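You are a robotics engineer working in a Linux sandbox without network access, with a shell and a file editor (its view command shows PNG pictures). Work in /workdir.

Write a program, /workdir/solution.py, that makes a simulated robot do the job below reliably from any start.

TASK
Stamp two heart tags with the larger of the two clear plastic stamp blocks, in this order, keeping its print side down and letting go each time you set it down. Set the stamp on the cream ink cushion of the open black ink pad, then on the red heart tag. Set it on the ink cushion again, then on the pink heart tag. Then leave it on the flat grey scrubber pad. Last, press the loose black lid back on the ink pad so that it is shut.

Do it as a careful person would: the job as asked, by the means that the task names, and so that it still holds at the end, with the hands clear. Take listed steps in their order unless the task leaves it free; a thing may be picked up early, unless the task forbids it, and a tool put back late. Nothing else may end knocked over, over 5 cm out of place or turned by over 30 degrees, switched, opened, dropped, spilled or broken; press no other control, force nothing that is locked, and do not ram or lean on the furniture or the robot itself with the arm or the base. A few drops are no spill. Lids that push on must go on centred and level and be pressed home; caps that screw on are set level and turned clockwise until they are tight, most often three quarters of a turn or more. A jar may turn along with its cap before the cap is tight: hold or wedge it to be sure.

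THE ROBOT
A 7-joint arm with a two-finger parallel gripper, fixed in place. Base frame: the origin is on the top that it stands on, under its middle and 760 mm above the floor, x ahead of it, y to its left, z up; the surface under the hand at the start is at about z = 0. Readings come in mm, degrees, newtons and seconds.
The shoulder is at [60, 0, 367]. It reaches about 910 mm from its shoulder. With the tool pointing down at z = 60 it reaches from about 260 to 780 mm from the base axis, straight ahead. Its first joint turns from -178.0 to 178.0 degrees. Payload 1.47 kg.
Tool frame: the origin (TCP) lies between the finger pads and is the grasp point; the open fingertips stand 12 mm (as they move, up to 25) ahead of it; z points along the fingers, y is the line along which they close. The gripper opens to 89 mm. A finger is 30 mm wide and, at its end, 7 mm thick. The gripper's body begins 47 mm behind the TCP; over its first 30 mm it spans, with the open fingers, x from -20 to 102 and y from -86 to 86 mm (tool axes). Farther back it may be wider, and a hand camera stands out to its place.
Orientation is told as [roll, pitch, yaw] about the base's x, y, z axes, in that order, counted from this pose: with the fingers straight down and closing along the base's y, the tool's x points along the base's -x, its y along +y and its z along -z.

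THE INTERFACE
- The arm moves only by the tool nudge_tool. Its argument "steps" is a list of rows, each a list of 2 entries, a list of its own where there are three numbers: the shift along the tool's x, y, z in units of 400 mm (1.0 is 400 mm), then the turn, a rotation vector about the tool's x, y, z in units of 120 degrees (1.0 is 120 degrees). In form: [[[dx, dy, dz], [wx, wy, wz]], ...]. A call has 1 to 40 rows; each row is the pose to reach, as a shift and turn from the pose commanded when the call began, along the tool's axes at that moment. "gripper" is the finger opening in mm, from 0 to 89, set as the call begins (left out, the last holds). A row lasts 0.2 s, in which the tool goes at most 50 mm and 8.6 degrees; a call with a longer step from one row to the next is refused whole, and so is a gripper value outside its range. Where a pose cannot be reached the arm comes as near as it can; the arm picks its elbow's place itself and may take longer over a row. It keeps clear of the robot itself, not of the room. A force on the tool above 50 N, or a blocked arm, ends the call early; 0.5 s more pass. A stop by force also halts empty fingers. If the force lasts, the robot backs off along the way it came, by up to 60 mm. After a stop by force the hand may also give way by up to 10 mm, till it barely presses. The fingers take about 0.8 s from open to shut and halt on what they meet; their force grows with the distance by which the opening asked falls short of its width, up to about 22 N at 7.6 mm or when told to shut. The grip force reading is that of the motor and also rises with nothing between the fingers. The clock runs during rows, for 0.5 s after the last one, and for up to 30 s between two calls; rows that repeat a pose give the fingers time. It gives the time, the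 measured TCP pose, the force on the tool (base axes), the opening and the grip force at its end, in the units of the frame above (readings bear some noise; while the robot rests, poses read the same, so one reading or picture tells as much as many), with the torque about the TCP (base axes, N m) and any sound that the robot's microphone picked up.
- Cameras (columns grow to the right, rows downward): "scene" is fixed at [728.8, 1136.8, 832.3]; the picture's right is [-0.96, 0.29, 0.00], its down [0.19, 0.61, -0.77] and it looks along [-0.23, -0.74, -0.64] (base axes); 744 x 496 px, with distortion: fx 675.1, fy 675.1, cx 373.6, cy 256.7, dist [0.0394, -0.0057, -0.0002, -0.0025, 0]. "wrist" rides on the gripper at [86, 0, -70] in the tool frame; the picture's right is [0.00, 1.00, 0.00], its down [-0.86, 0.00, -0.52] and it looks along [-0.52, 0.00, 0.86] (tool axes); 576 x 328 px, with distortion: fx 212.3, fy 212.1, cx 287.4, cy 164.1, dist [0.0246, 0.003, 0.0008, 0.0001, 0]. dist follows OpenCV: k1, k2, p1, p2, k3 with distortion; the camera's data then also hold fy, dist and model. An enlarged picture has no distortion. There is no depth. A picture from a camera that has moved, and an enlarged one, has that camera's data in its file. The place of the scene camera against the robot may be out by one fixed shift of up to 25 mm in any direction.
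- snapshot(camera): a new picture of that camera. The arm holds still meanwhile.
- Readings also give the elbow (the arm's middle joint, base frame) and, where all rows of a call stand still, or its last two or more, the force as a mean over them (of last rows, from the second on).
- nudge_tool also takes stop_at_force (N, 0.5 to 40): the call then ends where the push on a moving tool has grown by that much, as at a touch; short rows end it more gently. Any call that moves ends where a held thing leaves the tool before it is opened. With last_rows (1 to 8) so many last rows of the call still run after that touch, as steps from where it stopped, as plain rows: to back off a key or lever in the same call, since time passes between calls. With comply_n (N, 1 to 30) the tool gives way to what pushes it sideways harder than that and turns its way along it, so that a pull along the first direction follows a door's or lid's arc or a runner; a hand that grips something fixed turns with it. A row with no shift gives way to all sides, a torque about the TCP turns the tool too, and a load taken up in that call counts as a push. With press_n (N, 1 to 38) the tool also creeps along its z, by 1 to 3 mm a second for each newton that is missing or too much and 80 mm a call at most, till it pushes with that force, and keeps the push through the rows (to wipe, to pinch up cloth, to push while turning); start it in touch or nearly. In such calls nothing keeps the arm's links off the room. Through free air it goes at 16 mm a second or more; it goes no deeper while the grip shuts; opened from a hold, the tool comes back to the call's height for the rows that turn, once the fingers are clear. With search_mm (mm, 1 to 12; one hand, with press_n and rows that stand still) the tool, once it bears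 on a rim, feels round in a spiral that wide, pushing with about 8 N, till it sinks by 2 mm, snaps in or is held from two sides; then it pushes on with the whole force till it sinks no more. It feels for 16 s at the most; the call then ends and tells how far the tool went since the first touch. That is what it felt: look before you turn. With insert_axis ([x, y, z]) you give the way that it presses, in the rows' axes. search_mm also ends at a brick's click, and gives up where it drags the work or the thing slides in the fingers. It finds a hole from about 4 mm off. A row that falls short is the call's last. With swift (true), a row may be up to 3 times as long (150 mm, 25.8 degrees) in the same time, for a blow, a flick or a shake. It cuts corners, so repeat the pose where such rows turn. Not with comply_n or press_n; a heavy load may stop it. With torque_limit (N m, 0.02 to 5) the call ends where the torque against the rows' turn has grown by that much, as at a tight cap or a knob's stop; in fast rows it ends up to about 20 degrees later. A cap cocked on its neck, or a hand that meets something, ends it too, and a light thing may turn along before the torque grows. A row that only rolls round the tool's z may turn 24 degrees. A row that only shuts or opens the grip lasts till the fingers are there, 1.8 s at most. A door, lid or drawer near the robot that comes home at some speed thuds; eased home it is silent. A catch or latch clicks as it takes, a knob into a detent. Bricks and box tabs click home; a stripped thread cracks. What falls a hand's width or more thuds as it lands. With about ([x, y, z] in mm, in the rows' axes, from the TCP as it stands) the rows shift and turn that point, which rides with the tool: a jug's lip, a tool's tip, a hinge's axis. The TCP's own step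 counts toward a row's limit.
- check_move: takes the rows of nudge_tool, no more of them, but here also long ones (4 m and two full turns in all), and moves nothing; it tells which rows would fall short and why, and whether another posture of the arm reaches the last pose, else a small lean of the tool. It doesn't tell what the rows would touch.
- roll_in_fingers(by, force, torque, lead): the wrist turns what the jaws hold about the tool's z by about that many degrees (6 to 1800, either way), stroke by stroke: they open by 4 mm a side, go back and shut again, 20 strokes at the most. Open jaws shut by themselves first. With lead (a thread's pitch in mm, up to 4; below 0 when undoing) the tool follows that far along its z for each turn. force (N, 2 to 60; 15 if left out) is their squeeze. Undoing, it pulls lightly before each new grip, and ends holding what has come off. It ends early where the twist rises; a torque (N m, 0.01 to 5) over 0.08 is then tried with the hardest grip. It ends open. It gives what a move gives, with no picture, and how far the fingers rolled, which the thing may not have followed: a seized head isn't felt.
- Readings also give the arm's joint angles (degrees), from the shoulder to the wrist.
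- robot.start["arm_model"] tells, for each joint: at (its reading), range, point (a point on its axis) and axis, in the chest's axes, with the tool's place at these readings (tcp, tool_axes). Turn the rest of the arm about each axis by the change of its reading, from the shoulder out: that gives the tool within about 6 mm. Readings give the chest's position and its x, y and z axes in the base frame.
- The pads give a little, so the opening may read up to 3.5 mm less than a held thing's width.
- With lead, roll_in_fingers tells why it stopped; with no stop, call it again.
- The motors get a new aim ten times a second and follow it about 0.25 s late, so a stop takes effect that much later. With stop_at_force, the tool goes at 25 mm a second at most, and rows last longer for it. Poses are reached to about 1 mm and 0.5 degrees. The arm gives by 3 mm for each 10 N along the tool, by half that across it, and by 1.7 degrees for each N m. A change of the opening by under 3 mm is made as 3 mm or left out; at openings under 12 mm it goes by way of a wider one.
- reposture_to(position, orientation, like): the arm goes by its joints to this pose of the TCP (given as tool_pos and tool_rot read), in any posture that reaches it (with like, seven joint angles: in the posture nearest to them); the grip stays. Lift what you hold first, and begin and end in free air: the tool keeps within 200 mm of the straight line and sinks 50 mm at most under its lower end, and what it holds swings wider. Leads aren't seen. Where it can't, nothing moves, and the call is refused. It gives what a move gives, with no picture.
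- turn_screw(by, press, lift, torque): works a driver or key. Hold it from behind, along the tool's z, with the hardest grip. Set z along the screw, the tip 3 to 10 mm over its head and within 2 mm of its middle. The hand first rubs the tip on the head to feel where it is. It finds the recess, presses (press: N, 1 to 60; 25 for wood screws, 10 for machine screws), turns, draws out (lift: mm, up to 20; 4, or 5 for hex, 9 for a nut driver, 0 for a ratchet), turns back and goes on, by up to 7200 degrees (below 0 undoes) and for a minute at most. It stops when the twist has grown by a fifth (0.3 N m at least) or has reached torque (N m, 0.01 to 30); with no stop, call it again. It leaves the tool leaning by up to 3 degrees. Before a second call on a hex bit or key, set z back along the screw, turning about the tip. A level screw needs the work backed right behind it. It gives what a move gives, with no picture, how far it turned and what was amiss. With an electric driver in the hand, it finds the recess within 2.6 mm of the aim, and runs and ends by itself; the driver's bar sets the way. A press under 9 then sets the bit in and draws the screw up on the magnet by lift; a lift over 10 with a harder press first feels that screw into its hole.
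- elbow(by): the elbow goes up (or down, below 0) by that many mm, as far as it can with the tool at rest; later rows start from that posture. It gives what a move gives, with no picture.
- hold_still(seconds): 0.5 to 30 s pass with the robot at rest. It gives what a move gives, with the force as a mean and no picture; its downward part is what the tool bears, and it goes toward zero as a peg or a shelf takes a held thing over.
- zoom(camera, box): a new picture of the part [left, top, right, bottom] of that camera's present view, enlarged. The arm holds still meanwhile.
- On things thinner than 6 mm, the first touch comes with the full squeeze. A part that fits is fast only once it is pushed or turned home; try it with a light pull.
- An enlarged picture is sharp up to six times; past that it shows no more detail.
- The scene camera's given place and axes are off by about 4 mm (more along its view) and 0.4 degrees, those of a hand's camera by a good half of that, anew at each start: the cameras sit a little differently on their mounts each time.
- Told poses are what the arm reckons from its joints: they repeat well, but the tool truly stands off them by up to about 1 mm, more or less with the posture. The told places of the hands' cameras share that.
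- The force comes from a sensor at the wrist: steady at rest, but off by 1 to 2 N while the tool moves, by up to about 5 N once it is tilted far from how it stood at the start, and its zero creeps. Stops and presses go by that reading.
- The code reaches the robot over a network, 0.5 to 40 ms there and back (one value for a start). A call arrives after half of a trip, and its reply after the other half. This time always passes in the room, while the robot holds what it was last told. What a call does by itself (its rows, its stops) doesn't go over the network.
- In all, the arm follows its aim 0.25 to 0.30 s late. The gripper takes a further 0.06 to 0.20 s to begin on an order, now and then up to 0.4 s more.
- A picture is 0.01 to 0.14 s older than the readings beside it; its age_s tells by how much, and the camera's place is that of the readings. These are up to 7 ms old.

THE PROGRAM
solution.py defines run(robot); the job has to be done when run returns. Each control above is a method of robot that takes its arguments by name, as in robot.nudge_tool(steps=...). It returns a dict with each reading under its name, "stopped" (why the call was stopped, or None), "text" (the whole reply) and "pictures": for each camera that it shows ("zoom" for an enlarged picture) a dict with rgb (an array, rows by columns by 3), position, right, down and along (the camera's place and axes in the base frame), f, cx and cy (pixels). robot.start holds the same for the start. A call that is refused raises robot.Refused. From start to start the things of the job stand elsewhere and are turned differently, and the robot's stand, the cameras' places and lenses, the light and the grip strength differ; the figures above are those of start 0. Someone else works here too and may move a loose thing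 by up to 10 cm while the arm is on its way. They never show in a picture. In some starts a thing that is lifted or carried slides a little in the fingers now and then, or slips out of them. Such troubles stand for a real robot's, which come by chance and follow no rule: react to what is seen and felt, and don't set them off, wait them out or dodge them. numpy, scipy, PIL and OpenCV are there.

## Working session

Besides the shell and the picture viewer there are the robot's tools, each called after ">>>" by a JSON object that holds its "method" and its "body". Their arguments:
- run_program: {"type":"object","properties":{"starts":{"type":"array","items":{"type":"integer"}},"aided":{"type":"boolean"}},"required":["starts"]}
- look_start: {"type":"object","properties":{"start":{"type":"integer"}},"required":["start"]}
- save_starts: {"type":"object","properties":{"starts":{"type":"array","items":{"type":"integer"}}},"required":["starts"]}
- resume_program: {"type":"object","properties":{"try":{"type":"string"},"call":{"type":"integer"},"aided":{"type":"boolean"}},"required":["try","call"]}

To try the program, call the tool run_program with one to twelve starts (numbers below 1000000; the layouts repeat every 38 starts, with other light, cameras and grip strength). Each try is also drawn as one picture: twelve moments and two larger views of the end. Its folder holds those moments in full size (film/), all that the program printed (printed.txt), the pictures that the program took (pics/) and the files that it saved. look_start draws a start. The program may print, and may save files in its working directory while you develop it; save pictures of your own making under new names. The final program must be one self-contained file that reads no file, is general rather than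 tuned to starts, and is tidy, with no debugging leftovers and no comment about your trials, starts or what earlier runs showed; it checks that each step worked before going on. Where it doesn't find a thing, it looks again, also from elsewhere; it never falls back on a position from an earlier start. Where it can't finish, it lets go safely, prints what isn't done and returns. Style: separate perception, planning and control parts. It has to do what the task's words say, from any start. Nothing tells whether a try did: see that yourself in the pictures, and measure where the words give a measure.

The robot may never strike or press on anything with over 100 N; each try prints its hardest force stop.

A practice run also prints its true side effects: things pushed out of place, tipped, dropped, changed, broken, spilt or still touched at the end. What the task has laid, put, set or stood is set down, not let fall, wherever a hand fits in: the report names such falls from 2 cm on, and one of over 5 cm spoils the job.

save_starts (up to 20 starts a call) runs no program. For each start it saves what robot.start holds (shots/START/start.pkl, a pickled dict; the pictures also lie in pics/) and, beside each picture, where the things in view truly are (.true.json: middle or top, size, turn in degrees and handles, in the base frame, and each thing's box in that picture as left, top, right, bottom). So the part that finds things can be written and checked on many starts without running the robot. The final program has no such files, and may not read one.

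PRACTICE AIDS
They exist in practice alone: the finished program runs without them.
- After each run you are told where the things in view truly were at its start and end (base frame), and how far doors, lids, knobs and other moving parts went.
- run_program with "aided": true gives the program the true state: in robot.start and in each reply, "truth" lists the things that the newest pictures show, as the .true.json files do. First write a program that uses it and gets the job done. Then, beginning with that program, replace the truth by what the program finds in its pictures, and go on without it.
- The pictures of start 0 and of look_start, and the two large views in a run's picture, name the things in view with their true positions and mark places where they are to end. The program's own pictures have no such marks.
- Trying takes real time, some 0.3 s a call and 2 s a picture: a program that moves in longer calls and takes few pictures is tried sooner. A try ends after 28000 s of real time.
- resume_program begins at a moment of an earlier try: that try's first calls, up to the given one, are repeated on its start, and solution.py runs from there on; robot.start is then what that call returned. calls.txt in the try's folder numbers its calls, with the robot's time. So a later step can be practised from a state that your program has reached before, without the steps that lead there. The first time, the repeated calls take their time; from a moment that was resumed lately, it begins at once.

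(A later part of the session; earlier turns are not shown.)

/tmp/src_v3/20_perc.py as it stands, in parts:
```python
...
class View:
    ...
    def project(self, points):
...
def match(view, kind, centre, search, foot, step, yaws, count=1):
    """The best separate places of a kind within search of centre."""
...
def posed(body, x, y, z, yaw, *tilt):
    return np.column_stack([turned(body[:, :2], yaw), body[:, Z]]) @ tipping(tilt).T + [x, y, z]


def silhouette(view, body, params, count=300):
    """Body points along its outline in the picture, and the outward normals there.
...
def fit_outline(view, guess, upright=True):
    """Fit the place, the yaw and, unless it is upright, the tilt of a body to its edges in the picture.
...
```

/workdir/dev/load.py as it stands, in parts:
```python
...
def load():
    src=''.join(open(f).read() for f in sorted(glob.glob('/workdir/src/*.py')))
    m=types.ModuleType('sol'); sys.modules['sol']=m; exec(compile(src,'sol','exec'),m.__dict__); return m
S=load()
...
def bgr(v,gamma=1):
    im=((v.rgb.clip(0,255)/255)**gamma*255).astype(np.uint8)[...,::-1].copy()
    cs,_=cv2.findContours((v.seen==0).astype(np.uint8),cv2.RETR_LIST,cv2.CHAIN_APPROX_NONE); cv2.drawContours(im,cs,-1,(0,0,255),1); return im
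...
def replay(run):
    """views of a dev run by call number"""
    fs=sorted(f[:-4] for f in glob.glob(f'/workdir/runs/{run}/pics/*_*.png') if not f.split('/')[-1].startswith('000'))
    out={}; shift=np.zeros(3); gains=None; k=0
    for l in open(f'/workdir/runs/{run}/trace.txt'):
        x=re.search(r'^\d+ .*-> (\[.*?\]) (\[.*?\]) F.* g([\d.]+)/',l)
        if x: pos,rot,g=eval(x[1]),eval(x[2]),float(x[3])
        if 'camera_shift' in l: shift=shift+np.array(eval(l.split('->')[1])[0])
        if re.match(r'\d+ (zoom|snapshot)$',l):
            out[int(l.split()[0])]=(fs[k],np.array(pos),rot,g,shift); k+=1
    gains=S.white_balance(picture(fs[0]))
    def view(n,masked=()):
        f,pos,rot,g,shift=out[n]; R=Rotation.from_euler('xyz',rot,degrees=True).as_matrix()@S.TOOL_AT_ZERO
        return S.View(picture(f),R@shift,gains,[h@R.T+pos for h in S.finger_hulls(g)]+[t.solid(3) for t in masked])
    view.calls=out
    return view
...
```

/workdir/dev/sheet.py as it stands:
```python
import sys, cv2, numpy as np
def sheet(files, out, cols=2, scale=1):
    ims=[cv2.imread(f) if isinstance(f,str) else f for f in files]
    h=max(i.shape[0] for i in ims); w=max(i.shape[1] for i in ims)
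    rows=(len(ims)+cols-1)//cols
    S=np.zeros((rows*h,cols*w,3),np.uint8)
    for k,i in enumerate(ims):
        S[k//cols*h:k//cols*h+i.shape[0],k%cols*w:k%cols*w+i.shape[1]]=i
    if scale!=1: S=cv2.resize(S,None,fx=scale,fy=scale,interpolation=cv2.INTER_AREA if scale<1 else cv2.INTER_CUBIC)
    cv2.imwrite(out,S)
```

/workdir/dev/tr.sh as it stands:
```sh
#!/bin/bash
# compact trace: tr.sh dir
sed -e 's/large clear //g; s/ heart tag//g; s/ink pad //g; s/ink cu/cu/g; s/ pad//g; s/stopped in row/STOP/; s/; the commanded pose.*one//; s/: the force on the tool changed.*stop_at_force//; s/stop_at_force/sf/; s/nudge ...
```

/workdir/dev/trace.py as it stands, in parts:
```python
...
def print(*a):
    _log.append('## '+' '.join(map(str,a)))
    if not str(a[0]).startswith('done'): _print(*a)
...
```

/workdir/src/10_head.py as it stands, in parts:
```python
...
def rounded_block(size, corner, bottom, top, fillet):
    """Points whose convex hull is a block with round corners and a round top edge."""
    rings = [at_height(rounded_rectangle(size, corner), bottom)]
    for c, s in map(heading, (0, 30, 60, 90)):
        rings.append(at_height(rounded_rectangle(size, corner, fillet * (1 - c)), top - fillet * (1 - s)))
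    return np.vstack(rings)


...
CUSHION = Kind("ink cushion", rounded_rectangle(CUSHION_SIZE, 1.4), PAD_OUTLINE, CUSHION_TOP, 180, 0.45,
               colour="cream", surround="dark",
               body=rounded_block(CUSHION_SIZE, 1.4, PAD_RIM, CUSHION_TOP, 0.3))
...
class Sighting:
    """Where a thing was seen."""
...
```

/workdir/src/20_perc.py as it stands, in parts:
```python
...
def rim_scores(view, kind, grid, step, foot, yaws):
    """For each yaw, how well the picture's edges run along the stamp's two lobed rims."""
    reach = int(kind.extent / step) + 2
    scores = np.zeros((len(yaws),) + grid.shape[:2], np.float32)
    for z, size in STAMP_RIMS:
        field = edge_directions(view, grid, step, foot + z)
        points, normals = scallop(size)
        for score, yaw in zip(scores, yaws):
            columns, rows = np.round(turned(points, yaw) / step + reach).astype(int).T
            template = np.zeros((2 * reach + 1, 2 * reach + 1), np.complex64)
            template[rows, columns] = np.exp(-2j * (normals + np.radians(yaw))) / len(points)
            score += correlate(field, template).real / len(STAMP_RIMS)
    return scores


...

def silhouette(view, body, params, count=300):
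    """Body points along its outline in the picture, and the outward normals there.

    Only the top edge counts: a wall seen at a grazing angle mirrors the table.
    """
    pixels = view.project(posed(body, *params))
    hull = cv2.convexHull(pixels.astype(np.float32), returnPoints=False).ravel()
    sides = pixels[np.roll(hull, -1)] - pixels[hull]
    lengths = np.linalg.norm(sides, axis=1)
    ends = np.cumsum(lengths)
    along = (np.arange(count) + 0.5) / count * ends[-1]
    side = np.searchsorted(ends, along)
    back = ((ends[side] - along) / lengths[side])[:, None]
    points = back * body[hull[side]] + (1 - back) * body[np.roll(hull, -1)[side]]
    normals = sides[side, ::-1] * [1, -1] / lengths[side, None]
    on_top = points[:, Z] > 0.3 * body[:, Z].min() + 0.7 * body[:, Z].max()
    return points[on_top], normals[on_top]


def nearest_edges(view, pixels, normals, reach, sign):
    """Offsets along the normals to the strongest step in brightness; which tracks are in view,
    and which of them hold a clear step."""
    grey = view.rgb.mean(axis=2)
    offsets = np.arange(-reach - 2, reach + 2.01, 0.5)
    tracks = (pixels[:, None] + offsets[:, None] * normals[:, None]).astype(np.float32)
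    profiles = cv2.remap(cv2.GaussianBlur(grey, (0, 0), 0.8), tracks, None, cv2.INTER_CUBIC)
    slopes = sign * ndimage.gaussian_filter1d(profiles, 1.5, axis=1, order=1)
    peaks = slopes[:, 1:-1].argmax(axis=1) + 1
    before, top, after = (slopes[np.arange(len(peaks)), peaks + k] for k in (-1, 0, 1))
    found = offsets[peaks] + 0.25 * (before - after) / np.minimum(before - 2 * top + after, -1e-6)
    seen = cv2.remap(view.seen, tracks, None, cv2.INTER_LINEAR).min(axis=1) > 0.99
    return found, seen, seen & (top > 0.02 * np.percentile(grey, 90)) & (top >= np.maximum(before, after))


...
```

>>> {"method": "run_program", "body": {"starts": [3,5,8,11,12,21]}}

```text
start 3: the program ran to its end; ended at 200 s after 162 calls; force stops 0; side effects: none; picture: runs/013_start3/film.png
truly, at the start (base frame, mm): large clear stamp middle [631.0, 84.0, 10.0], turned -126.0 degrees; watermark ink pad middle [588.0, 478.0, 7.0], turned 42.0 degrees; heart tag middle [678.0, 38.0, 3.0], turned -114.0 degrees; heart tag middle [538.0, 253.0, 3.0], turned -135.0 degrees; stamp scrubber middle [401.0, 342.0, 7.0], turned 75.0 degrees; heat tool middle [504.0, -8.0, 32.0], turned -35.0 degrees; heat tool switch middle [496.0, 32.0, 32.0], turned to -0.0 degrees (shut 0.0, open -22.0); wire stand middle [557.0, -46.0, 13.0], turned to -0.0 degrees (shut 0.0, open 62.0); cross-lock tweezers middle [471.0, -104.0, 10.0], turned -51.0 degrees; tweezer arm middle [454.0, -96.0, 8.0], turned to -0.0 degrees (shut 0.0, open 4.0); craft mat middle [636.0, 71.0, 2.0], turned -135.0 degrees; right powder box latch middle [676.0, 150.0, 51.0], turned to -0.0 degrees (shut 0.0, open 100.0); gift tag middle [608.0, -205.0, 3.0], turned -143.0 degrees; heart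 tag middle [729.0, -93.0, 3.0], turned -126.0 degrees; gift tag middle [559.0, -233.0, 3.0], turned -129.0 degrees; heat tool cord middle [364.0, -227.0, 8.0]
truly, at the end (base frame, mm): large clear stamp middle [401.0, 343.0, 21.0], turned -128.0 degrees; watermark ink pad middle [590.0, 479.0, 7.0], turned 42.0 degrees; heart tag middle [678.0, 38.0, 3.0], turned -114.0 degrees; heart tag middle [538.0, 253.0, 3.0], turned -135.0 degrees; stamp scrubber middle [401.0, 342.0, 7.0], turned 75.0 degrees; ink pad lid middle [590.0, 479.0, 12.0], turned -138.0 degrees; anti-static powder brush middle [750.0, 562.0, 15.0], turned -135.0 degrees; left powder box latch middle [735.0, 326.0, 51.0], turned to -0.0 degrees (shut 0.0, open 100.0); powder box lid middle [706.0, 238.0, 55.0], turned -108.0 degrees; teaspoon middle [806.0, 382.0, 7.0], turned -43.0 degrees; embossing powder box middle [706.0, 238.0, 29.0], turned -108.0 degrees; powder tray middle [873.0, 428.0, 10.0], turned -49.0 degrees; right powder box latch middle [676.0, 150.0, 51.0], turned to -0.0 degrees (shut 0.0, open 100.0); scrap paper middle [986.0, 527.0, 0.0], its own corners [[967.0, 615.0, 0.0], [896.0, 537.0, 0.0], [1006.0, 438.0, 0.0], [1077.0, 516.0, 0.0]], 100% lying open; craft mat middle [636.0, 71.0, 2.0], turned -135.0 degrees
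truly, parts that move: heat tool switch turns from 0 (shut) to -22 (open) degrees: -0 at the start, -0 to -0 on the way, -0 at the end; wire stand turns from 0 (shut) to 62 (open) degrees: -0 at the start, -0 to -0 on the way, -0 at the end; tweezer arm turns from 0 (shut) to 4 (open) degrees: -0 at the start, -0 to -0 on the way, -0 at the end; right powder box latch turns from 0 (shut) to 100 (open) degrees: -0 at the start, -0 to -0 on the way, -0 at the end; left powder box latch turns from 0 (shut) to 100 (open) degrees: -0 at the start, -0 to -0 on the way, -0 at the end

start 5: the program ran to its end; ended at 436 s after 353 calls; force stops 0; side effects: none; picture: runs/013_start5/film.png
truly, at the start (base frame, mm): large clear stamp middle [524.0, 103.0, 10.0], turned 44.0 degrees; watermark ink pad middle [610.0, 468.0, 7.0], turned -11.0 degrees; heart tag middle [643.0, 2.0, 3.0], turned -114.0 degrees; heart tag middle [502.0, 218.0, 3.0], turned -135.0 degrees; stamp scrubber middle [286.0, 362.0, 7.0], turned 92.0 degrees; right powder box latch middle [641.0, 115.0, 51.0], turned to -0.0 degrees (shut 0.0, open 100.0); heat tool switch middle [460.0, -3.0, 32.0], turned to -0.0 degrees (shut 0.0, open -22.0); powder box lid middle [670.0, 203.0, 55.0], turned -108.0 degrees; craft mat middle [601.0, 35.0, 2.0], turned -135.0 degrees; heat tool middle [468.0, -43.0, 32.0], turned -35.0 degrees; embossing powder box middle [670.0, 203.0, 29.0], turned -108.0 degrees; wire stand middle [522.0, -81.0, 13.0], turned to -0.0 degrees (shut 0.0, open 62.0); left powder box latch middle [699.0, 291.0, 51.0], turned to -0.0 degrees (shut 0.0, open 100.0); cross-lock tweezers middle [436.0, -140.0, 10.0], turned -51.0 degrees; tweezer arm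 middle [419.0, -132.0, 8.0], turned to -0.0 degrees (shut 0.0, open 4.0); ink pad lid middle [255.0, 141.0, 6.0], turned -135.0 degrees
truly, at the end (base frame, mm): large clear stamp middle [287.0, 365.0, 21.0], turned 169.0 degrees; watermark ink pad middle [610.0, 468.0, 7.0], turned -11.0 degrees; heart tag middle [643.0, 2.0, 3.0], turned -114.0 degrees; heart tag middle [502.0, 218.0, 3.0], turned -135.0 degrees; stamp scrubber middle [286.0, 362.0, 7.0], turned 92.0 degrees; ink pad lid middle [610.0, 468.0, 12.0], turned -11.0 degrees; anti-static powder brush middle [715.0, 526.0, 15.0], turned -135.0 degrees; brush cap middle [737.0, 477.0, 11.0], turned -136.0 degrees; left powder box latch middle [699.0, 291.0, 51.0], turned to -0.0 degrees (shut 0.0, open 100.0); teaspoon middle [771.0, 346.0, 7.0], turned -43.0 degrees; powder tray middle [838.0, 392.0, 10.0], turned -49.0 degrees; powder box lid middle [670.0, 203.0, 55.0], turned -108.0 degrees; embossing powder box middle [670.0, 203.0, 29.0], turned -108.0 degrees; right powder box latch middle [641.0, 115.0, 51.0], turned to -0.0 degrees (shut 0.0, open 100.0); scrap paper middle [951.0, 491.0, 0.0], its own corners [[931.0, 580.0, 0.0], [861.0, 502.0, 0.0], [971.0, 403.0, 0.0], [1041.0, 481.0, 0.0]], 100% lying open; piece of twine middle [925.0, 656.0, 1.0]
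truly, parts that move: right powder box latch turns from 0 (shut) to 100 (open) degrees: -0 at the start, -0 to -0 on the way, -0 at the end; heat tool switch turns from 0 (shut) to -22 (open) degrees: -0 at the start, -0 to -0 on the way, -0 at the end; wire stand turns from 0 (shut) to 62 (open) degrees: -0 at the start, -0 to -0 on the way, -0 at the end; left powder box latch turns from 0 (shut) to 100 (open) degrees: -0 at the start, -0 to -0 on the way, -0 at the end; tweezer arm turns from 0 (shut) to 4 (open) degrees: -0 at the start, -0 to -0 on the way, -0 at the end
  attempt 1: the move was stopped: stopped in row 13: the held thing left the tool; the commanded pose is now the measured one
  attempt 1: the stamp stands 10 mm off the middle of the ink cushion
  attempt 2: the stamp stands 17 mm off the middle of the ink cushion
  attempt 3: the stamp stands 13 mm off the middle of the ink cushion
  attempt 4: the move was stopped: stopped in row 4: the held thing left the tool; the commanded pose is now the measured one
  attempt 5: the ink cushion is never where it was just seen
  attempt 6: the stamp stands 12 mm off the middle of the ink cushion
  attempt 1: the ink cushion needs another grasp
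  attempt 2: the ink cushion needs another grasp

start 8: the program crashed; ended at 370 s after 276 calls; force stops 0; side effects: none; picture: runs/013_start8/film.png
truly, at the start (base frame, mm): large clear stamp middle [587.0, 93.0, 10.0], turned -131.0 degrees; watermark ink pad middle [633.0, 475.0, 7.0], turned 90.0 degrees; heart tag middle [678.0, 38.0, 3.0], turned -114.0 degrees; heart tag middle [538.0, 254.0, 3.0], turned -135.0 degrees; stamp scrubber middle [428.0, 451.0, 7.0], turned -25.0 degrees; cross-lock tweezers middle [471.0, -104.0, 10.0], turned -51.0 degrees; tweezer arm middle [454.0, -96.0, 8.0], turned to -0.0 degrees (shut 0.0, open 4.0); wire stand middle [557.0, -46.0, 13.0], turned to -0.0 degrees (shut 0.0, open 62.0); heat tool middle [504.0, -8.0, 32.0], turned -35.0 degrees; gift tag middle [559.0, -233.0, 3.0], turned -129.0 degrees; gift tag middle [608.0, -205.0, 3.0], turned -143.0 degrees; heat tool switch middle [496.0, 32.0, 32.0], turned to -0.0 degrees (shut 0.0, open -22.0); heat tool cord middle [364.0, -227.0, 8.0]; joy stamp middle [693.0, -269.0, 12.0], turned -130.0 degrees; heart tag middle [729.0, -93.0, 3.0], turned -126.0 degrees; washi tape roll middle [640.0, -336.0, 8.0], turned -88.0 degrees
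truly, at the end (base frame, mm): large clear stamp middle [640.0, 480.0, 21.0], turned -116.0 degrees; watermark ink pad middle [633.0, 475.0, 7.0], turned 90.0 degrees; heart tag middle [678.0, 38.0, 3.0], turned -114.0 degrees; stamp scrubber middle [428.0, 451.0, 7.0], turned -25.0 degrees; brush cap middle [773.0, 513.0, 11.0], turned -136.0 degrees; anti-static powder brush middle [750.0, 562.0, 15.0], turned -135.0 degrees; left powder box latch middle [735.0, 326.0, 51.0], turned to -0.0 degrees (shut 0.0, open 100.0); teaspoon middle [806.0, 382.0, 7.0], turned -43.0 degrees; powder box lid middle [706.0, 238.0, 55.0], turned -108.0 degrees; powder tray middle [873.0, 428.0, 10.0], turned -49.0 degrees; embossing powder box middle [706.0, 238.0, 29.0], turned -108.0 degrees; right powder box latch middle [676.0, 150.0, 51.0], turned to -0.0 degrees (shut 0.0, open 100.0); scrap paper middle [986.0, 527.0, 0.0], its own corners [[966.0, 615.0, 0.0], [896.0, 537.0, 0.0], [1006.0, 438.0, 0.0], [1076.0, 516.0, 0.0]], 100% lying open; card front middle [1004.0, 297.0, 0.0], turned -131.0 degrees; craft mat middle [636.0, 71.0, 2.0], turned -135.0 degrees
truly, parts that move: tweezer arm turns from 0 (shut) to 4 (open) degrees: -0 at the start, -0 to -0 on the way, -0 at the end; wire stand turns from 0 (shut) to 62 (open) degrees: -0 at the start, -0 to -0 on the way, -0 at the end; heat tool switch turns from 0 (shut) to -22 (open) degrees: -0 at the start, -0 to -0 on the way, -0 at the end; right powder box latch turns from 0 (shut) to 100 (open) degrees: -0 at the start, -0 to -0 on the way, -0 at the end; left powder box latch turns from 0 (shut) to 100 (open) degrees: -0 at the start, -0 to -0 on the way, -0 at the end
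  attempt 1: the ink cushion is never where it was just seen
  attempt 1: the move was stopped: stopped in row 7: the held thing left the tool; the commanded pose is now the measured one
  attempt 1: the ink cushion is never where it was just seen
  attempt 2: the stamp stands 14 mm off the middle of the ink cushion
  attempt 3: the large clear stamp did not come to rest where it should
  attempt 4: the fingers missed the large clear stamp
  attempt 5: the fingers missed the large clear stamp
  attempt 6: the fingers missed the large clear stamp
  attempt 7: the fingers missed the large clear stamp
  attempt 8: the ink cushion is never where it was just seen
Traceback (most recent call last):
  File "solution.py", line 1316, in run
    try: globals().get('_exp',_run)(_Robot(robot))
         ~~~~~~~~~~~~~~~~~~~~~~~~~~^^^^^^^^^^^^^^^
  File "solution.py", line 1337, in _exp
    todo[:]=[1]; job.attempt(step); print('done',name)
                 ~~~~~~~~~~~^^^^^^
  File "solution.py", line 1015, in attempt
    raise Unfinished("no attempt worked")
<run_path>.Unfinished: no attempt worked

start 11: the program ran to its end; ended at 195 s after 159 calls; force stops 0; side effects: none; picture: runs/013_start11/film.png
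truly, at the start (base frame, mm): large clear stamp middle [500.0, 74.0, 10.0], turned 142.0 degrees; watermark ink pad middle [295.0, 417.0, 7.0], turned -134.0 degrees; heart tag middle [643.0, 2.0, 3.0], turned -114.0 degrees; heart tag middle [502.0, 218.0, 3.0], turned -135.0 degrees; stamp scrubber middle [438.0, 314.0, 7.0], turned 69.0 degrees; powder box lid middle [670.0, 203.0, 55.0], turned -108.0 degrees; right powder box latch middle [641.0, 115.0, 51.0], turned to -0.0 degrees (shut 0.0, open 100.0); left powder box latch middle [699.0, 291.0, 51.0], turned to -0.0 degrees (shut 0.0, open 100.0); embossing powder box middle [670.0, 203.0, 29.0], turned -108.0 degrees; heat tool switch middle [460.0, -3.0, 32.0], turned to -0.0 degrees (shut 0.0, open -22.0); craft mat middle [601.0, 35.0, 2.0], turned -135.0 degrees; ink pad lid middle [255.0, 141.0, 6.0], turned -135.0 degrees; heat tool middle [468.0, -43.0, 32.0], turned -35.0 degrees; wire stand middle [522.0, -81.0, 13.0], turned to -0.0 degrees (shut 0.0, open 62.0); teaspoon middle [771.0, 347.0, 7.0], turned -43.0 degrees; brush cap middle [737.0, 477.0, 11.0], turned -136.0 degrees
truly, at the end (base frame, mm): large clear stamp middle [440.0, 313.0, 21.0], turned 137.0 degrees; watermark ink pad middle [296.0, 418.0, 7.0], turned -134.0 degrees; heart tag middle [643.0, 2.0, 3.0], turned -114.0 degrees; heart tag middle [502.0, 217.0, 3.0], turned -135.0 degrees; stamp scrubber middle [438.0, 314.0, 7.0], turned 69.0 degrees; ink pad lid middle [296.0, 418.0, 12.0], turned -134.0 degrees; left powder box latch middle [699.0, 291.0, 51.0], turned to -0.0 degrees (shut 0.0, open 100.0); powder box lid middle [670.0, 203.0, 55.0], turned -108.0 degrees; anti-static powder brush middle [715.0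, 527.0, 15.0], turned -135.0 degrees; embossing powder box middle [670.0, 203.0, 29.0], turned -108.0 degrees
truly, parts that move: right powder box latch turns from 0 (shut) to 100 (open) degrees: -0 at the start, -0 to -0 on the way, -0 at the end; left powder box latch turns from 0 (shut) to 100 (open) degrees: -0 at the start, -0 to -0 on the way, -0 at the end; heat tool switch turns from 0 (shut) to -22 (open) degrees: -0 at the start, -0 to -0 on the way, -0 at the end; wire stand turns from 0 (shut) to 62 (open) degrees: -0 at the start, -0 to -0 on the way, -0 at the end; tweezer arm turns from 0 (shut) to 4 (open) degrees: -0 at the start, -0 to -0 on the way, -0 at the end

start 12: the program ran to its end; ended at 194 s after 183 calls; force stops 0; side effects: none; picture: runs/013_start12/film.png
truly, at the start (base frame, mm): large clear stamp middle [511.0, 194.0, 10.0], turned -30.0 degrees; watermark ink pad middle [448.0, 316.0, 7.0], turned -170.0 degrees; heart tag middle [678.0, 38.0, 3.0], turned -114.0 degrees; heart tag middle [538.0, 253.0, 3.0], turned -135.0 degrees; stamp scrubber middle [424.0, 492.0, 7.0], turned -149.0 degrees; heat tool middle [504.0, -8.0, 32.0], turned -35.0 degrees; heat tool switch middle [496.0, 32.0, 32.0], turned to -0.0 degrees (shut 0.0, open -22.0); wire stand middle [557.0, -46.0, 13.0], turned to -0.0 degrees (shut 0.0, open 62.0); cross-lock tweezers middle [471.0, -104.0, 10.0], turned -51.0 degrees; tweezer arm middle [454.0, -96.0, 8.0], turned to -0.0 degrees (shut 0.0, open 4.0); craft mat middle [636.0, 71.0, 2.0], turned -135.0 degrees; right powder box latch middle [676.0, 150.0, 51.0], turned to -0.0 degrees (shut 0.0, open 100.0); gift tag middle [608.0, -205.0, 3.0], turned -143.0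 degrees; heart tag middle [729.0, -93.0, 3.0], turned -126.0 degrees; gift tag middle [559.0, -233.0, 3.0], turned -129.0 degrees; powder box lid middle [706.0, 238.0, 55.0], turned -108.0 degrees
truly, at the end (base frame, mm): large clear stamp middle [426.0, 492.0, 21.0], turned -28.0 degrees; watermark ink pad middle [449.0, 317.0, 7.0], turned -170.0 degrees; heart tag middle [678.0, 36.0, 3.0], turned -114.0 degrees; heart tag middle [537.0, 253.0, 3.0], turned -135.0 degrees; stamp scrubber middle [424.0, 492.0, 7.0], turned -149.0 degrees; ink pad lid middle [449.0, 317.0, 12.0], turned -170.0 degrees; powder box lid middle [706.0, 238.0, 55.0], turned -108.0 degrees; embossing powder box middle [706.0, 238.0, 29.0], turned -108.0 degrees; right powder box latch middle [676.0, 150.0, 51.0], turned to -0.0 degrees (shut 0.0, open 100.0); left powder box latch middle [735.0, 326.0, 51.0], turned to -0.0 degrees (shut 0.0, open 100.0); heat tool switch middle [496.0, 32.0, 32.0], turned to -0.0 degrees (shut 0.0, open -22.0); craft mat middle [636.0, 71.0, 2.0], turned -135.0 degrees; heat tool middle [504.0, -8.0, 32.0], turned -35.0 degrees; wire stand middle [557.0, -46.0, 13.0], turned to -0.0 degrees (shut 0.0, open 62.0); brush cap middle [773.0, 512.0, 11.0], turned -136.0 degrees; teaspoon middle [806.0, 382.0, 7.0], turned -43.0 degrees
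truly, parts that move: heat tool switch turns from 0 (shut) to -22 (open) degrees: -0 at the start, -0 to -0 on the way, -0 at the end; wire stand turns from 0 (shut) to 62 (open) degrees: -0 at the start, -0 to -0 on the way, -0 at the end; tweezer arm turns from 0 (shut) to 4 (open) degrees: -0 at the start, -0 to -0 on the way, -0 at the end; right powder box latch turns from 0 (shut) to 100 (open) degrees: -0 at the start, -0 to -0 on the way, -0 at the end; left powder box latch turns from 0 (shut) to 100 (open) degrees: -0 at the start, -0 to -0 on the way, -0 at the end

start 21: the program ran to its end; ended at 443 s after 376 calls; force stops 0; side effects: none; picture: runs/013_start21/film.png
truly, at the start (base frame, mm): large clear stamp middle [593.0, 93.0, 10.0], turned 9.0 degrees; watermark ink pad middle [384.0, 368.0, 7.0], turned 93.0 degrees; heart tag middle [678.0, 38.0, 3.0], turned -114.0 degrees; heart tag middle [538.0, 254.0, 3.0], turned -135.0 degrees; stamp scrubber middle [481.0, 525.0, 7.0], turned 60.0 degrees; ink pad lid middle [290.0, 177.0, 6.0], turned -135.0 degrees; heat tool switch middle [496.0, 32.0, 32.0], turned to -0.0 degrees (shut 0.0, open -22.0); heat tool middle [504.0, -8.0, 32.0], turned -35.0 degrees; right powder box latch middle [676.0, 150.0, 51.0], turned to -0.0 degrees (shut 0.0, open 100.0); powder box lid middle [706.0, 238.0, 55.0], turned -108.0 degrees
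truly, at the end (base frame, mm): large clear stamp middle [484.0, 526.0, 21.0], turned 15.0 degrees; watermark ink pad middle [384.0, 370.0, 7.0], turned 93.0 degrees; heart tag middle [678.0, 37.0, 3.0], turned -114.0 degrees; heart tag middle [538.0, 253.0, 3.0], turned -135.0 degrees; stamp scrubber middle [481.0, 525.0, 7.0], turned 60.0 degrees; ink pad lid middle [384.0, 370.0, 12.0], turned -87.0 degrees; powder box lid middle [706.0, 238.0, 55.0], turned -108.0 degrees; left powder box latch middle [735.0, 326.0, 51.0], turned to -0.0 degrees (shut 0.0, open 100.0); embossing powder box middle [706.0, 238.0, 29.0], turned -108.0 degrees; heat tool switch middle [496.0, 32.0, 32.0], turned to -0.0 degrees (shut 0.0, open -22.0); right powder box latch middle [676.0, 150.0, 51.0], turned to -0.0 degrees (shut 0.0, open 100.0); heat tool middle [504.0, -8.0, 32.0], turned -35.0 degrees; craft mat middle [636.0, 71.0, 2.0], turned -135.0 degrees; anti-static powder brush middle [750.0, 562.0, 15.0], turned -135.0 degrees; brush cap middle [773.0, 513.0, 11.0], turned -136.0 degrees
truly, parts that move: heat tool switch turns from 0 (shut) to -22 (open) degrees: -0 at the start, -0 to -0 on the way, -0 at the end; right powder box latch turns from 0 (shut) to 100 (open) degrees: -0 at the start, -0 to -0 on the way, -0 at the end; wire stand turns from 0 (shut) to 62 (open) degrees: -0 at the start, -0 to -0 on the way, -0 at the end; tweezer arm turns from 0 (shut) to 4 (open) degrees: -0 at the start, -0 to -0 on the way, -0 at the end; left powder box latch turns from 0 (shut) to 100 (open) degrees: -0 at the start, -0 to -0 on the way, -0 at the end
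  attempt 1: the stamp stands 19 mm off the middle of the ink cushion
  attempt 2: the stamp stands 8 mm off the middle of the ink cushion
  attempt 3: the ink cushion is never where it was just seen
  attempt 4: the ink cushion is never where it was just seen
  attempt 5: the ink cushion is never where it was just seen
  attempt 6: the stamp stands 10 mm off the middle of the ink cushion
```

```bash
cd /workdir && dev/tr.sh 013_start21 150 | grep -E 'cushion|##' | grep -v plan_grasp | sed -n 1,75p
```

```text
 measure cushion [381.6 368.0] 20.00 0.00 -> cushion[381.3 366.9 f-5.6 y92.8 s0.95]
## FAKE cushion[289.2 354.4 f0.0 y68.3 s0.95] for cushion[381.3 366.9 f0.0 y92.8 s0.95]
 measure cushion [289.2 354.4] 30.00 0.00 -> cushion[322.2 354.4 f0.0 y24.5 s0.00]
 measure cushion [382.2 369.4] 20.00 0.00 -> cushion[385.2 368.2 f1.7 y92.7 s0.64]
 measure cushion [385.2 368.2] 30.00 1.73 -> cushion[384.9 369.0 f2.0 y92.8 s0.60]
 measure cushion [384.9 369.0] 30.00 1.95 -> cushion[384.4 369.0 f1.8 y92.8 s0.49]
## done set the stamp on the cushion
## FAKE red[706.1 -15.7 f3.0 y231.4 s0.88] for red[673.4 37.6 f3.0 y249.0 s0.88]
## done set the stamp on the red
## FAKE cushion[322.2 343.9 f1.8 y63.7 s0.49] for cushion[384.4 369.0 f1.8 y92.8 s0.49]
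 measure cushion [322.2 343.9] 30.00 1.76 -> cushion[352.2 355.9 f1.8 y1.5 s0.05]
 measure cushion [385.2 367.9] 20.00 0.00 -> cushion[385.2 368.4 f2.0 y92.8 s0.91]
 measure cushion [385.2 368.4] 30.00 2.04 -> cushion[385.5 369.3 f2.0 y93.0 s0.00]
 measure cushion [385.2 368.4] 20.00 0.00 -> cushion[393.3 376.0 f11.5 y92.9 s0.65]
 measure cushion [393.3 376.0] 30.00 11.54 -> cushion[385.0 369.1 f2.4 y92.8 s0.59]
## attempt 1: the stamp stands 19 mm off the middle of the cushion
 measure cushion [385.0 369.1] 30.00 2.41 -> cushion[385.3 370.0 f2.4 y93.0 s0.00]
 measure cushion [385.0 369.1] 20.00 0.00 -> cushion[383.8 368.5 f0.0 y93.0 s0.00]
 measure cushion [385.0 369.1] 30.00 2.41 -> cushion[385.2 368.7 f2.0 y92.7 s0.92]
 measure cushion [385.2 368.7] 30.00 2.05 -> cushion[385.5 369.6 f2.0 y93.0 s0.00]
 measure cushion [385.2 368.7] 20.00 0.00 -> cushion[384.0 368.7 f0.0 y93.0 s0.00]
 measure cushion [385.2 368.7] 30.00 2.05 -> cushion[385.2 368.8 f2.2 y92.7 s0.94]
 measure cushion [385.2 368.8] 30.00 2.24 -> cushion[385.5 369.7 f2.2 y93.0 s0.00]
 measure cushion [385.2 368.8] 20.00 0.00 -> cushion[379.0 363.2 f-5.3 y92.9 s0.66]
 measure cushion [379.0 363.2] 30.00 -5.27 -> cushion[385.0 368.8 f2.2 y92.8 s0.71]
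## attempt 2: the stamp stands 8 mm off the middle of the cushion
 measure cushion [385.0 368.8] 30.00 2.21 -> cushion[385.3 369.7 f2.2 y93.0 s0.00]
 measure cushion [385.0 368.8] 20.00 0.00 -> cushion[384.4 368.2 f0.0 y93.0 s0.00]
 measure cushion [385.0 368.8] 30.00 2.21 -> cushion[385.3 368.9 f2.0 y92.7 s0.93]
 measure cushion [385.3 368.9] 30.00 1.96 -> cushion[385.6 369.2 f2.0 y93.0 s0.00]
 measure cushion [385.3 368.9] 20.00 0.00 -> cushion[384.7 368.3 f0.0 y93.0 s0.00]
 measure cushion [385.3 368.9] 30.00 1.96 -> cushion[385.4 368.6 f2.0 y92.7 s0.94]
 measure cushion [385.4 368.6] 30.00 1.97 -> cushion[385.7 369.5 f2.0 y93.0 s0.00]
 measure cushion [385.4 368.6] 20.00 0.00 -> cushion[394.9 377.5 f13.4 y92.8 s0.65]
 measure cushion [394.9 377.5] 30.00 13.45 -> cushion[393.1 372.4 f13.4 y96.0 s0.00]
 measure cushion [385.9 368.5] 20.00 0.00 -> cushion[385.3 368.5 f0.0 y94.5 s0.00]
 measure cushion [394.9 377.5] 30.00 13.45 -> cushion[385.2 368.6 f2.1 y92.8 s0.47]
## attempt 3: the cushion is never where it was just seen
 measure cushion [385.2 368.6] 30.00 2.09 -> cushion[385.5 369.5 f2.1 y93.0 s0.00]
 measure cushion [385.2 368.6] 20.00 0.00 -> cushion[384.6 368.6 f0.0 y93.0 s0.00]
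 measure cushion [385.2 368.6] 30.00 2.09 -> cushion[385.4 368.8 f2.1 y92.7 s0.93]
 measure cushion [385.4 368.8] 30.00 2.14 -> cushion[385.7 369.7 f2.1 y93.0 s0.00]
 measure cushion [385.4 368.8] 20.00 0.00 -> cushion[384.2 368.2 f0.0 y93.0 s0.00]
 measure cushion [385.4 368.8] 30.00 2.14 -> cushion[385.4 368.6 f2.0 y92.7 s0.93]
 measure cushion [385.4 368.6] 30.00 2.03 -> cushion[385.7 369.5 f2.0 y93.0 s0.00]
 measure cushion [385.4 368.6] 20.00 0.00 -> cushion[384.2 368.6 f0.0 y93.0 s0.00]
 measure cushion [385.4 368.6] 30.00 2.03 -> cushion[385.3 368.6 f1.9 y92.7 s0.93]
 measure cushion [385.3 368.6] 30.00 1.91 -> cushion[385.3 369.5 f1.9 y93.0 s0.00]
 measure cushion [385.3 368.6] 20.00 0.00 -> cushion[384.1 368.6 f0.0 y93.0 s0.00]
 measure cushion [385.3 368.6] 30.00 1.91 -> cushion[385.2 368.5 f1.9 y92.7 s0.93]
## attempt 4: the cushion is never where it was just seen
 measure cushion [385.2 368.5] 30.00 1.89 -> cushion[385.5 369.4 f1.9 y93.0 s0.00]
 measure cushion [385.2 368.5] 20.00 0.00 -> cushion[384.0 368.5 f0.0 y93.0 s0.00]
 measure cushion [385.2 368.5] 30.00 1.89 -> cushion[385.5 368.5 f2.0 y92.7 s0.94]
 measure cushion [385.5 368.5] 30.00 1.99 -> cushion[385.8 369.4 f2.0 y93.0 s0.00]
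 measure cushion [385.5 368.5] 20.00 0.00 -> cushion[395.8 378.1 f14.2 y92.9 s0.66]
 measure cushion [395.8 378.1] 30.00 14.24 -> cushion[393.4 373.0 f14.2 y96.0 s0.00]
 measure cushion [383.8 369.1] 20.00 0.00 -> cushion[384.7 368.8 f0.0 y94.5 s0.00]
 measure cushion [395.8 378.1] 30.00 14.24 -> cushion[402.1 379.3 f14.2 y3.0 s0.00]
 measure cushion [386.8 369.1] 20.00 0.00 -> cushion[385.4 368.5 f1.8 y92.7 s0.94]
 measure cushion [385.4 368.5] 30.00 1.75 -> cushion[385.4 369.4 f1.8 y93.0 s0.00]
 measure cushion [385.4 368.5] 20.00 0.00 -> cushion[384.2 368.5 f0.0 y93.0 s0.00]
 measure cushion [385.4 368.5] 30.00 1.75 -> cushion[385.4 368.5 f1.8 y92.7 s0.94]
## attempt 5: the cushion is never where it was just seen
 measure cushion [385.4 368.5] 30.00 1.78 -> cushion[385.4 369.4 f1.8 y93.0 s0.00]
 measure cushion [385.4 368.5] 20.00 0.00 -> cushion[384.2 368.5 f0.0 y93.0 s0.00]
 measure cushion [385.4 368.5] 30.00 1.78 -> cushion[385.5 368.6 f1.8 y92.7 s0.93]
 measure cushion [385.5 368.6] 30.00 1.84 -> cushion[384.9 369.5 f1.8 y93.0 s0.00]
 measure cushion [385.5 368.6] 20.00 0.00 -> cushion[384.3 368.6 f0.0 y93.0 s0.00]
 measure cushion [385.5 368.6] 30.00 1.84 -> cushion[385.3 368.7 f1.9 y92.7 s0.93]
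 measure cushion [385.3 368.7] 30.00 1.93 -> cushion[385.6 369.6 f1.9 y93.0 s0.00]
 measure cushion [385.3 368.7] 20.00 0.00 -> cushion[389.0 372.0 f6.4 y92.9 s0.65]
 measure cushion [389.0 372.0] 30.00 6.37 -> cushion[385.3 368.9 f2.5 y92.8 s0.66]
## attempt 6: the stamp stands 10 mm off the middle of the cushion
 measure cushion [385.3 368.9] 30.00 2.49 -> cushion[385.6 369.8 f2.5 y93.0 s0.00]
```

```bash
cd /workdir && grep -n -E 'zoom|snapshot|ink cushion' runs/013_start21/trace.txt | grep -v plan_grasp| grep -A22 -m2 'FAKE' | tail -24 | cut -c1-150; grep -n -B2 'f11.5 y92.9' runs/013_start21/trace.txt | cut -c1-150 | head
```

```text
--
121:## FAKE ink cushion[322.2 343.9 f1.8 y63.7 s0.49] for ink cushion[384.4 369.0 f1.8 y92.8 s0.49]
123:77 zoom
124:    measure  ink cushion [322.2, 343.9] 30.00 1.76 -> ink cushion[352.2 355.9 f1.8 y1.5 s0.05]
125:78 snapshot
126:79 zoom
127:    fit_outline  ink cushion[385.2 368.2 f0.0 y93.0 s0.91] -> ink cushion[385.2 368.4 f2.0 y92.8 s1.00]
128:    measure  ink cushion [385.2, 367.9] 20.00 0.00 -> ink cushion[385.2 368.4 f2.0 y92.8 s0.91]
130:81 zoom
131:    fit_outline  ink cushion[385.5 369.3 f2.0 y93.0 s0.64] -> ink cushion[407.4 388.3 f27.5 y92.9 s0.40]
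132:    measure  ink cushion [385.2, 368.4] 30.00 2.04 -> ink cushion[385.5 369.3 f2.0 y93.0 s0.00]
133:82 snapshot
134:83 zoom
135:    fit_outline  ink cushion[384.6 368.4 f0.0 y93.0 s0.65] -> ink cushion[393.3 376.0 f11.5 y92.9 s0.89]
136:    measure  ink cushion [385.2, 368.4] 20.00 0.00 -> ink cushion[393.3 376.0 f11.5 y92.9 s0.65]
142:89 zoom
144:90 zoom
145:    fit_outline  ink cushion[391.2 374.5 f11.5 y91.5 s0.59] -> ink cushion[385.0 369.1 f2.4 y92.8 s1.00]
146:    measure  ink cushion [393.3, 376.0] 30.00 11.54 -> ink cushion[385.0 369.1 f2.4 y92.8 s0.59]
147:##   attempt 1: the stamp stands 19 mm off the middle of the ink cushion
153:95 zoom
158:99 zoom
162:102 zoom
163:    fit_outline  ink cushion[385.3 370.0 f2.4 y93.0 s0.64] -> ink cushion[412.1 392.8 f33.5 y92.9 s0.35]
133-82 snapshot
134-83 zoom
135:    fit_outline  ink cushion[384.6 368.4 f0.0 y93.0 s0.65] -> ink cushion[393.3 376.0 f11.5 y92.9 s0.89]
136:    measure  ink cushion [385.2, 368.4] 20.00 0.00 -> ink cushion[393.3 376.0 f11.5 y92.9 s0.65]
```

```bash
cd /workdir && cat > dev/t31.py <<'E'
from load import *
out=[]
R=replay('013_start21')
for n,est in ((79,(385.2,368.4,2,92.8,0,0)),(81,(385.2,368.4,2,92.8,0,0)),(83,(393.3,376,11.5,92.9,0,0)),(90,(385,369.1,2.4,92.8,0,0))):
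    v=R(n); im=bgr(v,1)
    pts,_=S.silhouette(v,S.CUSHION.body,np.array(est,float))
    for q in v.project(S.posed(pts,*est))[::3]: cv2.circle(im,tuple(np.round(q).astype(int)),1,(0,0,255),-1)
    out.append(cv2.resize(im,(576,328)))
cv2.imwrite('a.png',np.vstack([np.hstack(out[:2]),np.hstack(out[2:])]))
E
cd dev && python3 t31.py
```

```text
(no output)
```

View /workdir/dev/a.png

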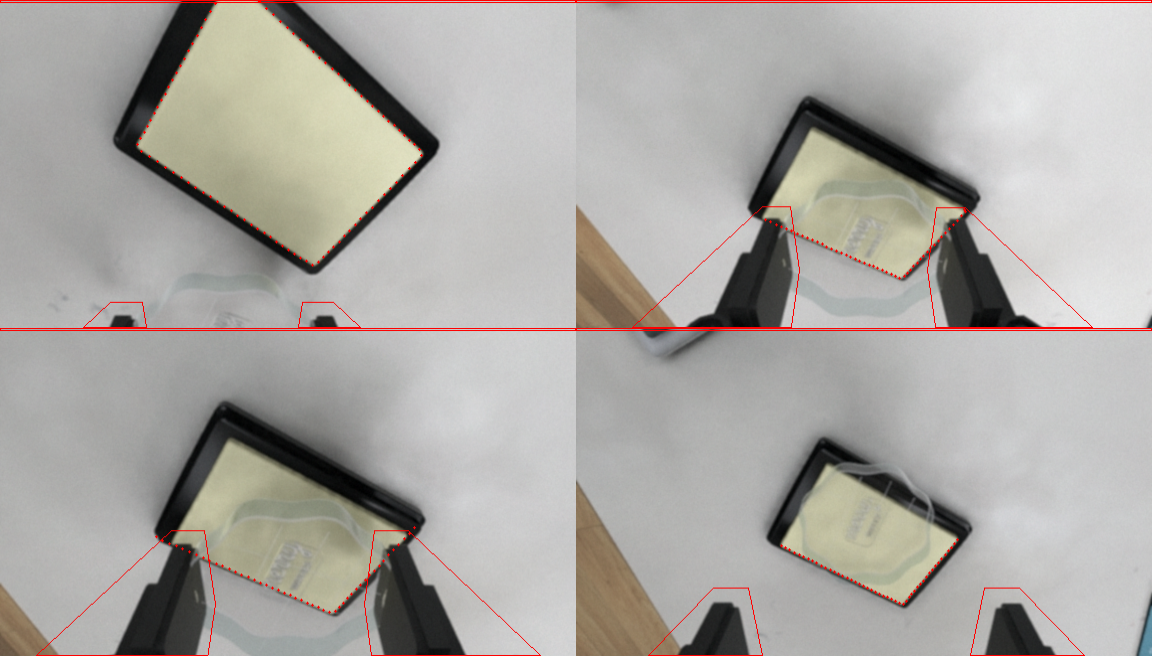

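```bash
cd /workdir && cat > dev/t32.py <<'E'
from load import *
import re,os
from dataclasses import replace
truth={'013_start21':(384,368),'013_start5':(610,468),'013_start8':(633,475),'013_start3':(588,478),'013_start11':(295,417),'013_start12':(448,316)}
src=''.join(open(f).read() for f in sorted(glob.glob('/workdir/src/*.py')))
orig=S.silhouette
exec(src[src.index('def silhouette'):src.index('def nearest_edges')].replace('def silhouette','def sil2').replace('points[on_top], normals[on_top]','points, normals'),S.__dict__)
for run,t in truth.items():
    R=replay(run); L=open(f'/workdir/runs/{run}/trace.txt').read().split('\n'); cases=[]; n=None; lid=False
    for l in L:
        m=re.match(r'(\d+) zoom$',l)
        if m: n=int(m[1])
        if 'done: set the stamp on the scr' in l or 'done set the stamp on the scr' in l: break
        m=re.match(r'\s+fit_outline\s+ink cushion\[(\S+) (\S+) f(\S+) y(\S+)',l)
        if m and np.hypot(float(m[1])-t[0],float(m[2])-t[1])<5 and R.calls[n][4].any(): cases.append((n,S.Sighting(S.CUSHION,np.array([float(m[1]),float(m[2])]),float(m[3]),float(m[4]))))
    cases=cases[:24]
    for name,sil,bottom in (('old',orig,10.3),('all',S.sil2,10.3),('all12',S.sil2,12),('all9',S.sil2,9)):
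        S.silhouette=sil; K=replace(S.CUSHION,body=S.rounded_block(S.CUSHION_SIZE,1.4,bottom,14,0.3)); r=[]
        for n,g in cases:
            f=S.fit_outline(R(n),replace(g,kind=K)); r.append([*(f.xy-t),f.foot,f.score])
        r=np.array(r); print(run,name,len(r),'med',np.median(r,0),'min',r.min(0),'max',r.max(0))
E
cd dev && python3 t32.py
```

```text
013_start21 old 24 med [7.23 6.26 9.27 0.9 ] min [0.41 0.23 0.   0.  ] max [24.45 21.41 28.99  1.  ]
013_start21 all 24 med [0.22 0.46 1.19 0.94] min [-0.26 -1.43 -0.06  0.75] max [2.7  0.9  2.27 1.  ]
013_start21 all12 24 med [1.3  0.76 2.14 0.96] min [ 0.35 -0.62  0.81  0.8 ] max [1.95 0.99 2.44 1.  ]
013_start21 all9 24 med [-0.95  0.26 -0.22  0.86] min [-1.48 -1.96 -0.69  0.74] max [3.12 0.9  2.27 1.  ]
013_start5 old 24 med [0.04 0.96 1.02 0.96] min [-30.04 -18.91 -33.53   0.  ] max [38.44 27.51 49.76  1.  ]
013_start5 all 24 med [-0.28  0.5   1.46  0.86] min [-0.77 -4.46 -3.67  0.75] max [2.71 1.33 2.03 1.  ]
013_start5 all12 24 med [-0.01  0.94  1.91  0.89] min [-0.68 -2.56 -1.8   0.8 ] max [1.73 1.27 2.5  1.  ]
013_start5 all9 24 med [-0.51  0.23  1.18  0.8 ] min [-0.83 -5.95 -5.15  0.67] max [3.5  1.48 1.71 1.  ]
013_start8 old 24 med [22.69 24.09 40.72  0.41] min [-5.07 -5.29 -6.6   0.24] max [35.02 36.28 60.62  1.  ]
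013_start8 all 24 med [-0.5  -0.15  1.18  0.86] min [-0.93 -0.41  0.43  0.74] max [0.65 0.57 1.59 1.  ]
013_start8 all12 24 med [-0.27 -0.08  1.41  0.88] min [-0.62 -0.29  0.91  0.75] max [0.34 0.57 1.82 1.  ]
013_start8 all9 24 med [-0.74 -0.23  0.91  0.83] min [-1.47 -0.52 -0.66  0.73] max [1.09 0.57 1.59 1.  ]
013_start3 old 6 med [-1.06 -0.66 -0.05  0.96] min [-1.24 -0.87 -0.64  0.93] max [-0.71 -0.17  0.12  1.  ]
013_start3 all 6 med [-1.19 -0.82 -0.25  0.97] min [-1.34 -1.07 -0.84  0.93] max [-0.71 -0.17  0.12  1.  ]
013_start3 all12 6 med [-0.97 -0.57  0.03  0.97] min [-1.17 -0.76 -0.5   0.94] max [-0.71 -0.17  0.22  1.  ]
013_start3 all9 6 med [-1.38 -0.98 -0.56  0.97] min [-1.49 -1.36 -1.1   0.91] max [-0.71 -0.17  0.09  1.  ]
013_start11 old 6 med [ 0.92 -0.58  0.84  0.99] min [ 0.52 -1.62  0.07  0.9 ] max [1.15 0.18 1.27 1.  ]
013_start11 all 6 med [ 0.77 -0.88  0.58  0.95] min [ 0.5  -2.49 -0.48  0.85] max [ 1.11 -0.49  0.79  0.99]
013_start11 all12 6 med [ 1.3  -0.07  1.    0.93] min [ 0.86 -1.25 -0.07  0.85] max [1.61 1.36 2.82 0.99]
013_start11 all9 6 med [ 0.4  -1.33 -0.19  0.91] min [-0.08 -5.48 -0.88  0.83] max [ 0.94 -0.85  0.37  0.97]
013_start12 old 6 med [-1.3  -0.07  0.62  0.99] min [-1.81 -0.6  -0.05  0.97] max [-0.75  0.42  1.58  1.  ]
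013_start12 all 6 med [-1.4  -0.39  0.57  0.99] min [-1.78 -0.83 -0.18  0.97] max [-0.75  0.39  0.85  1.  ]
013_start12 all12 6 med [-0.99 -0.07  0.71  0.99] min [-1.41 -0.5   0.28  0.97] max [-0.5   0.39  1.57  1.  ]
013_start12 all9 6 med [-1.76 -0.69  0.31  0.97] min [-2.17 -1.2  -0.55  0.96] max [-0.75  0.38  0.55  1.  ]
```

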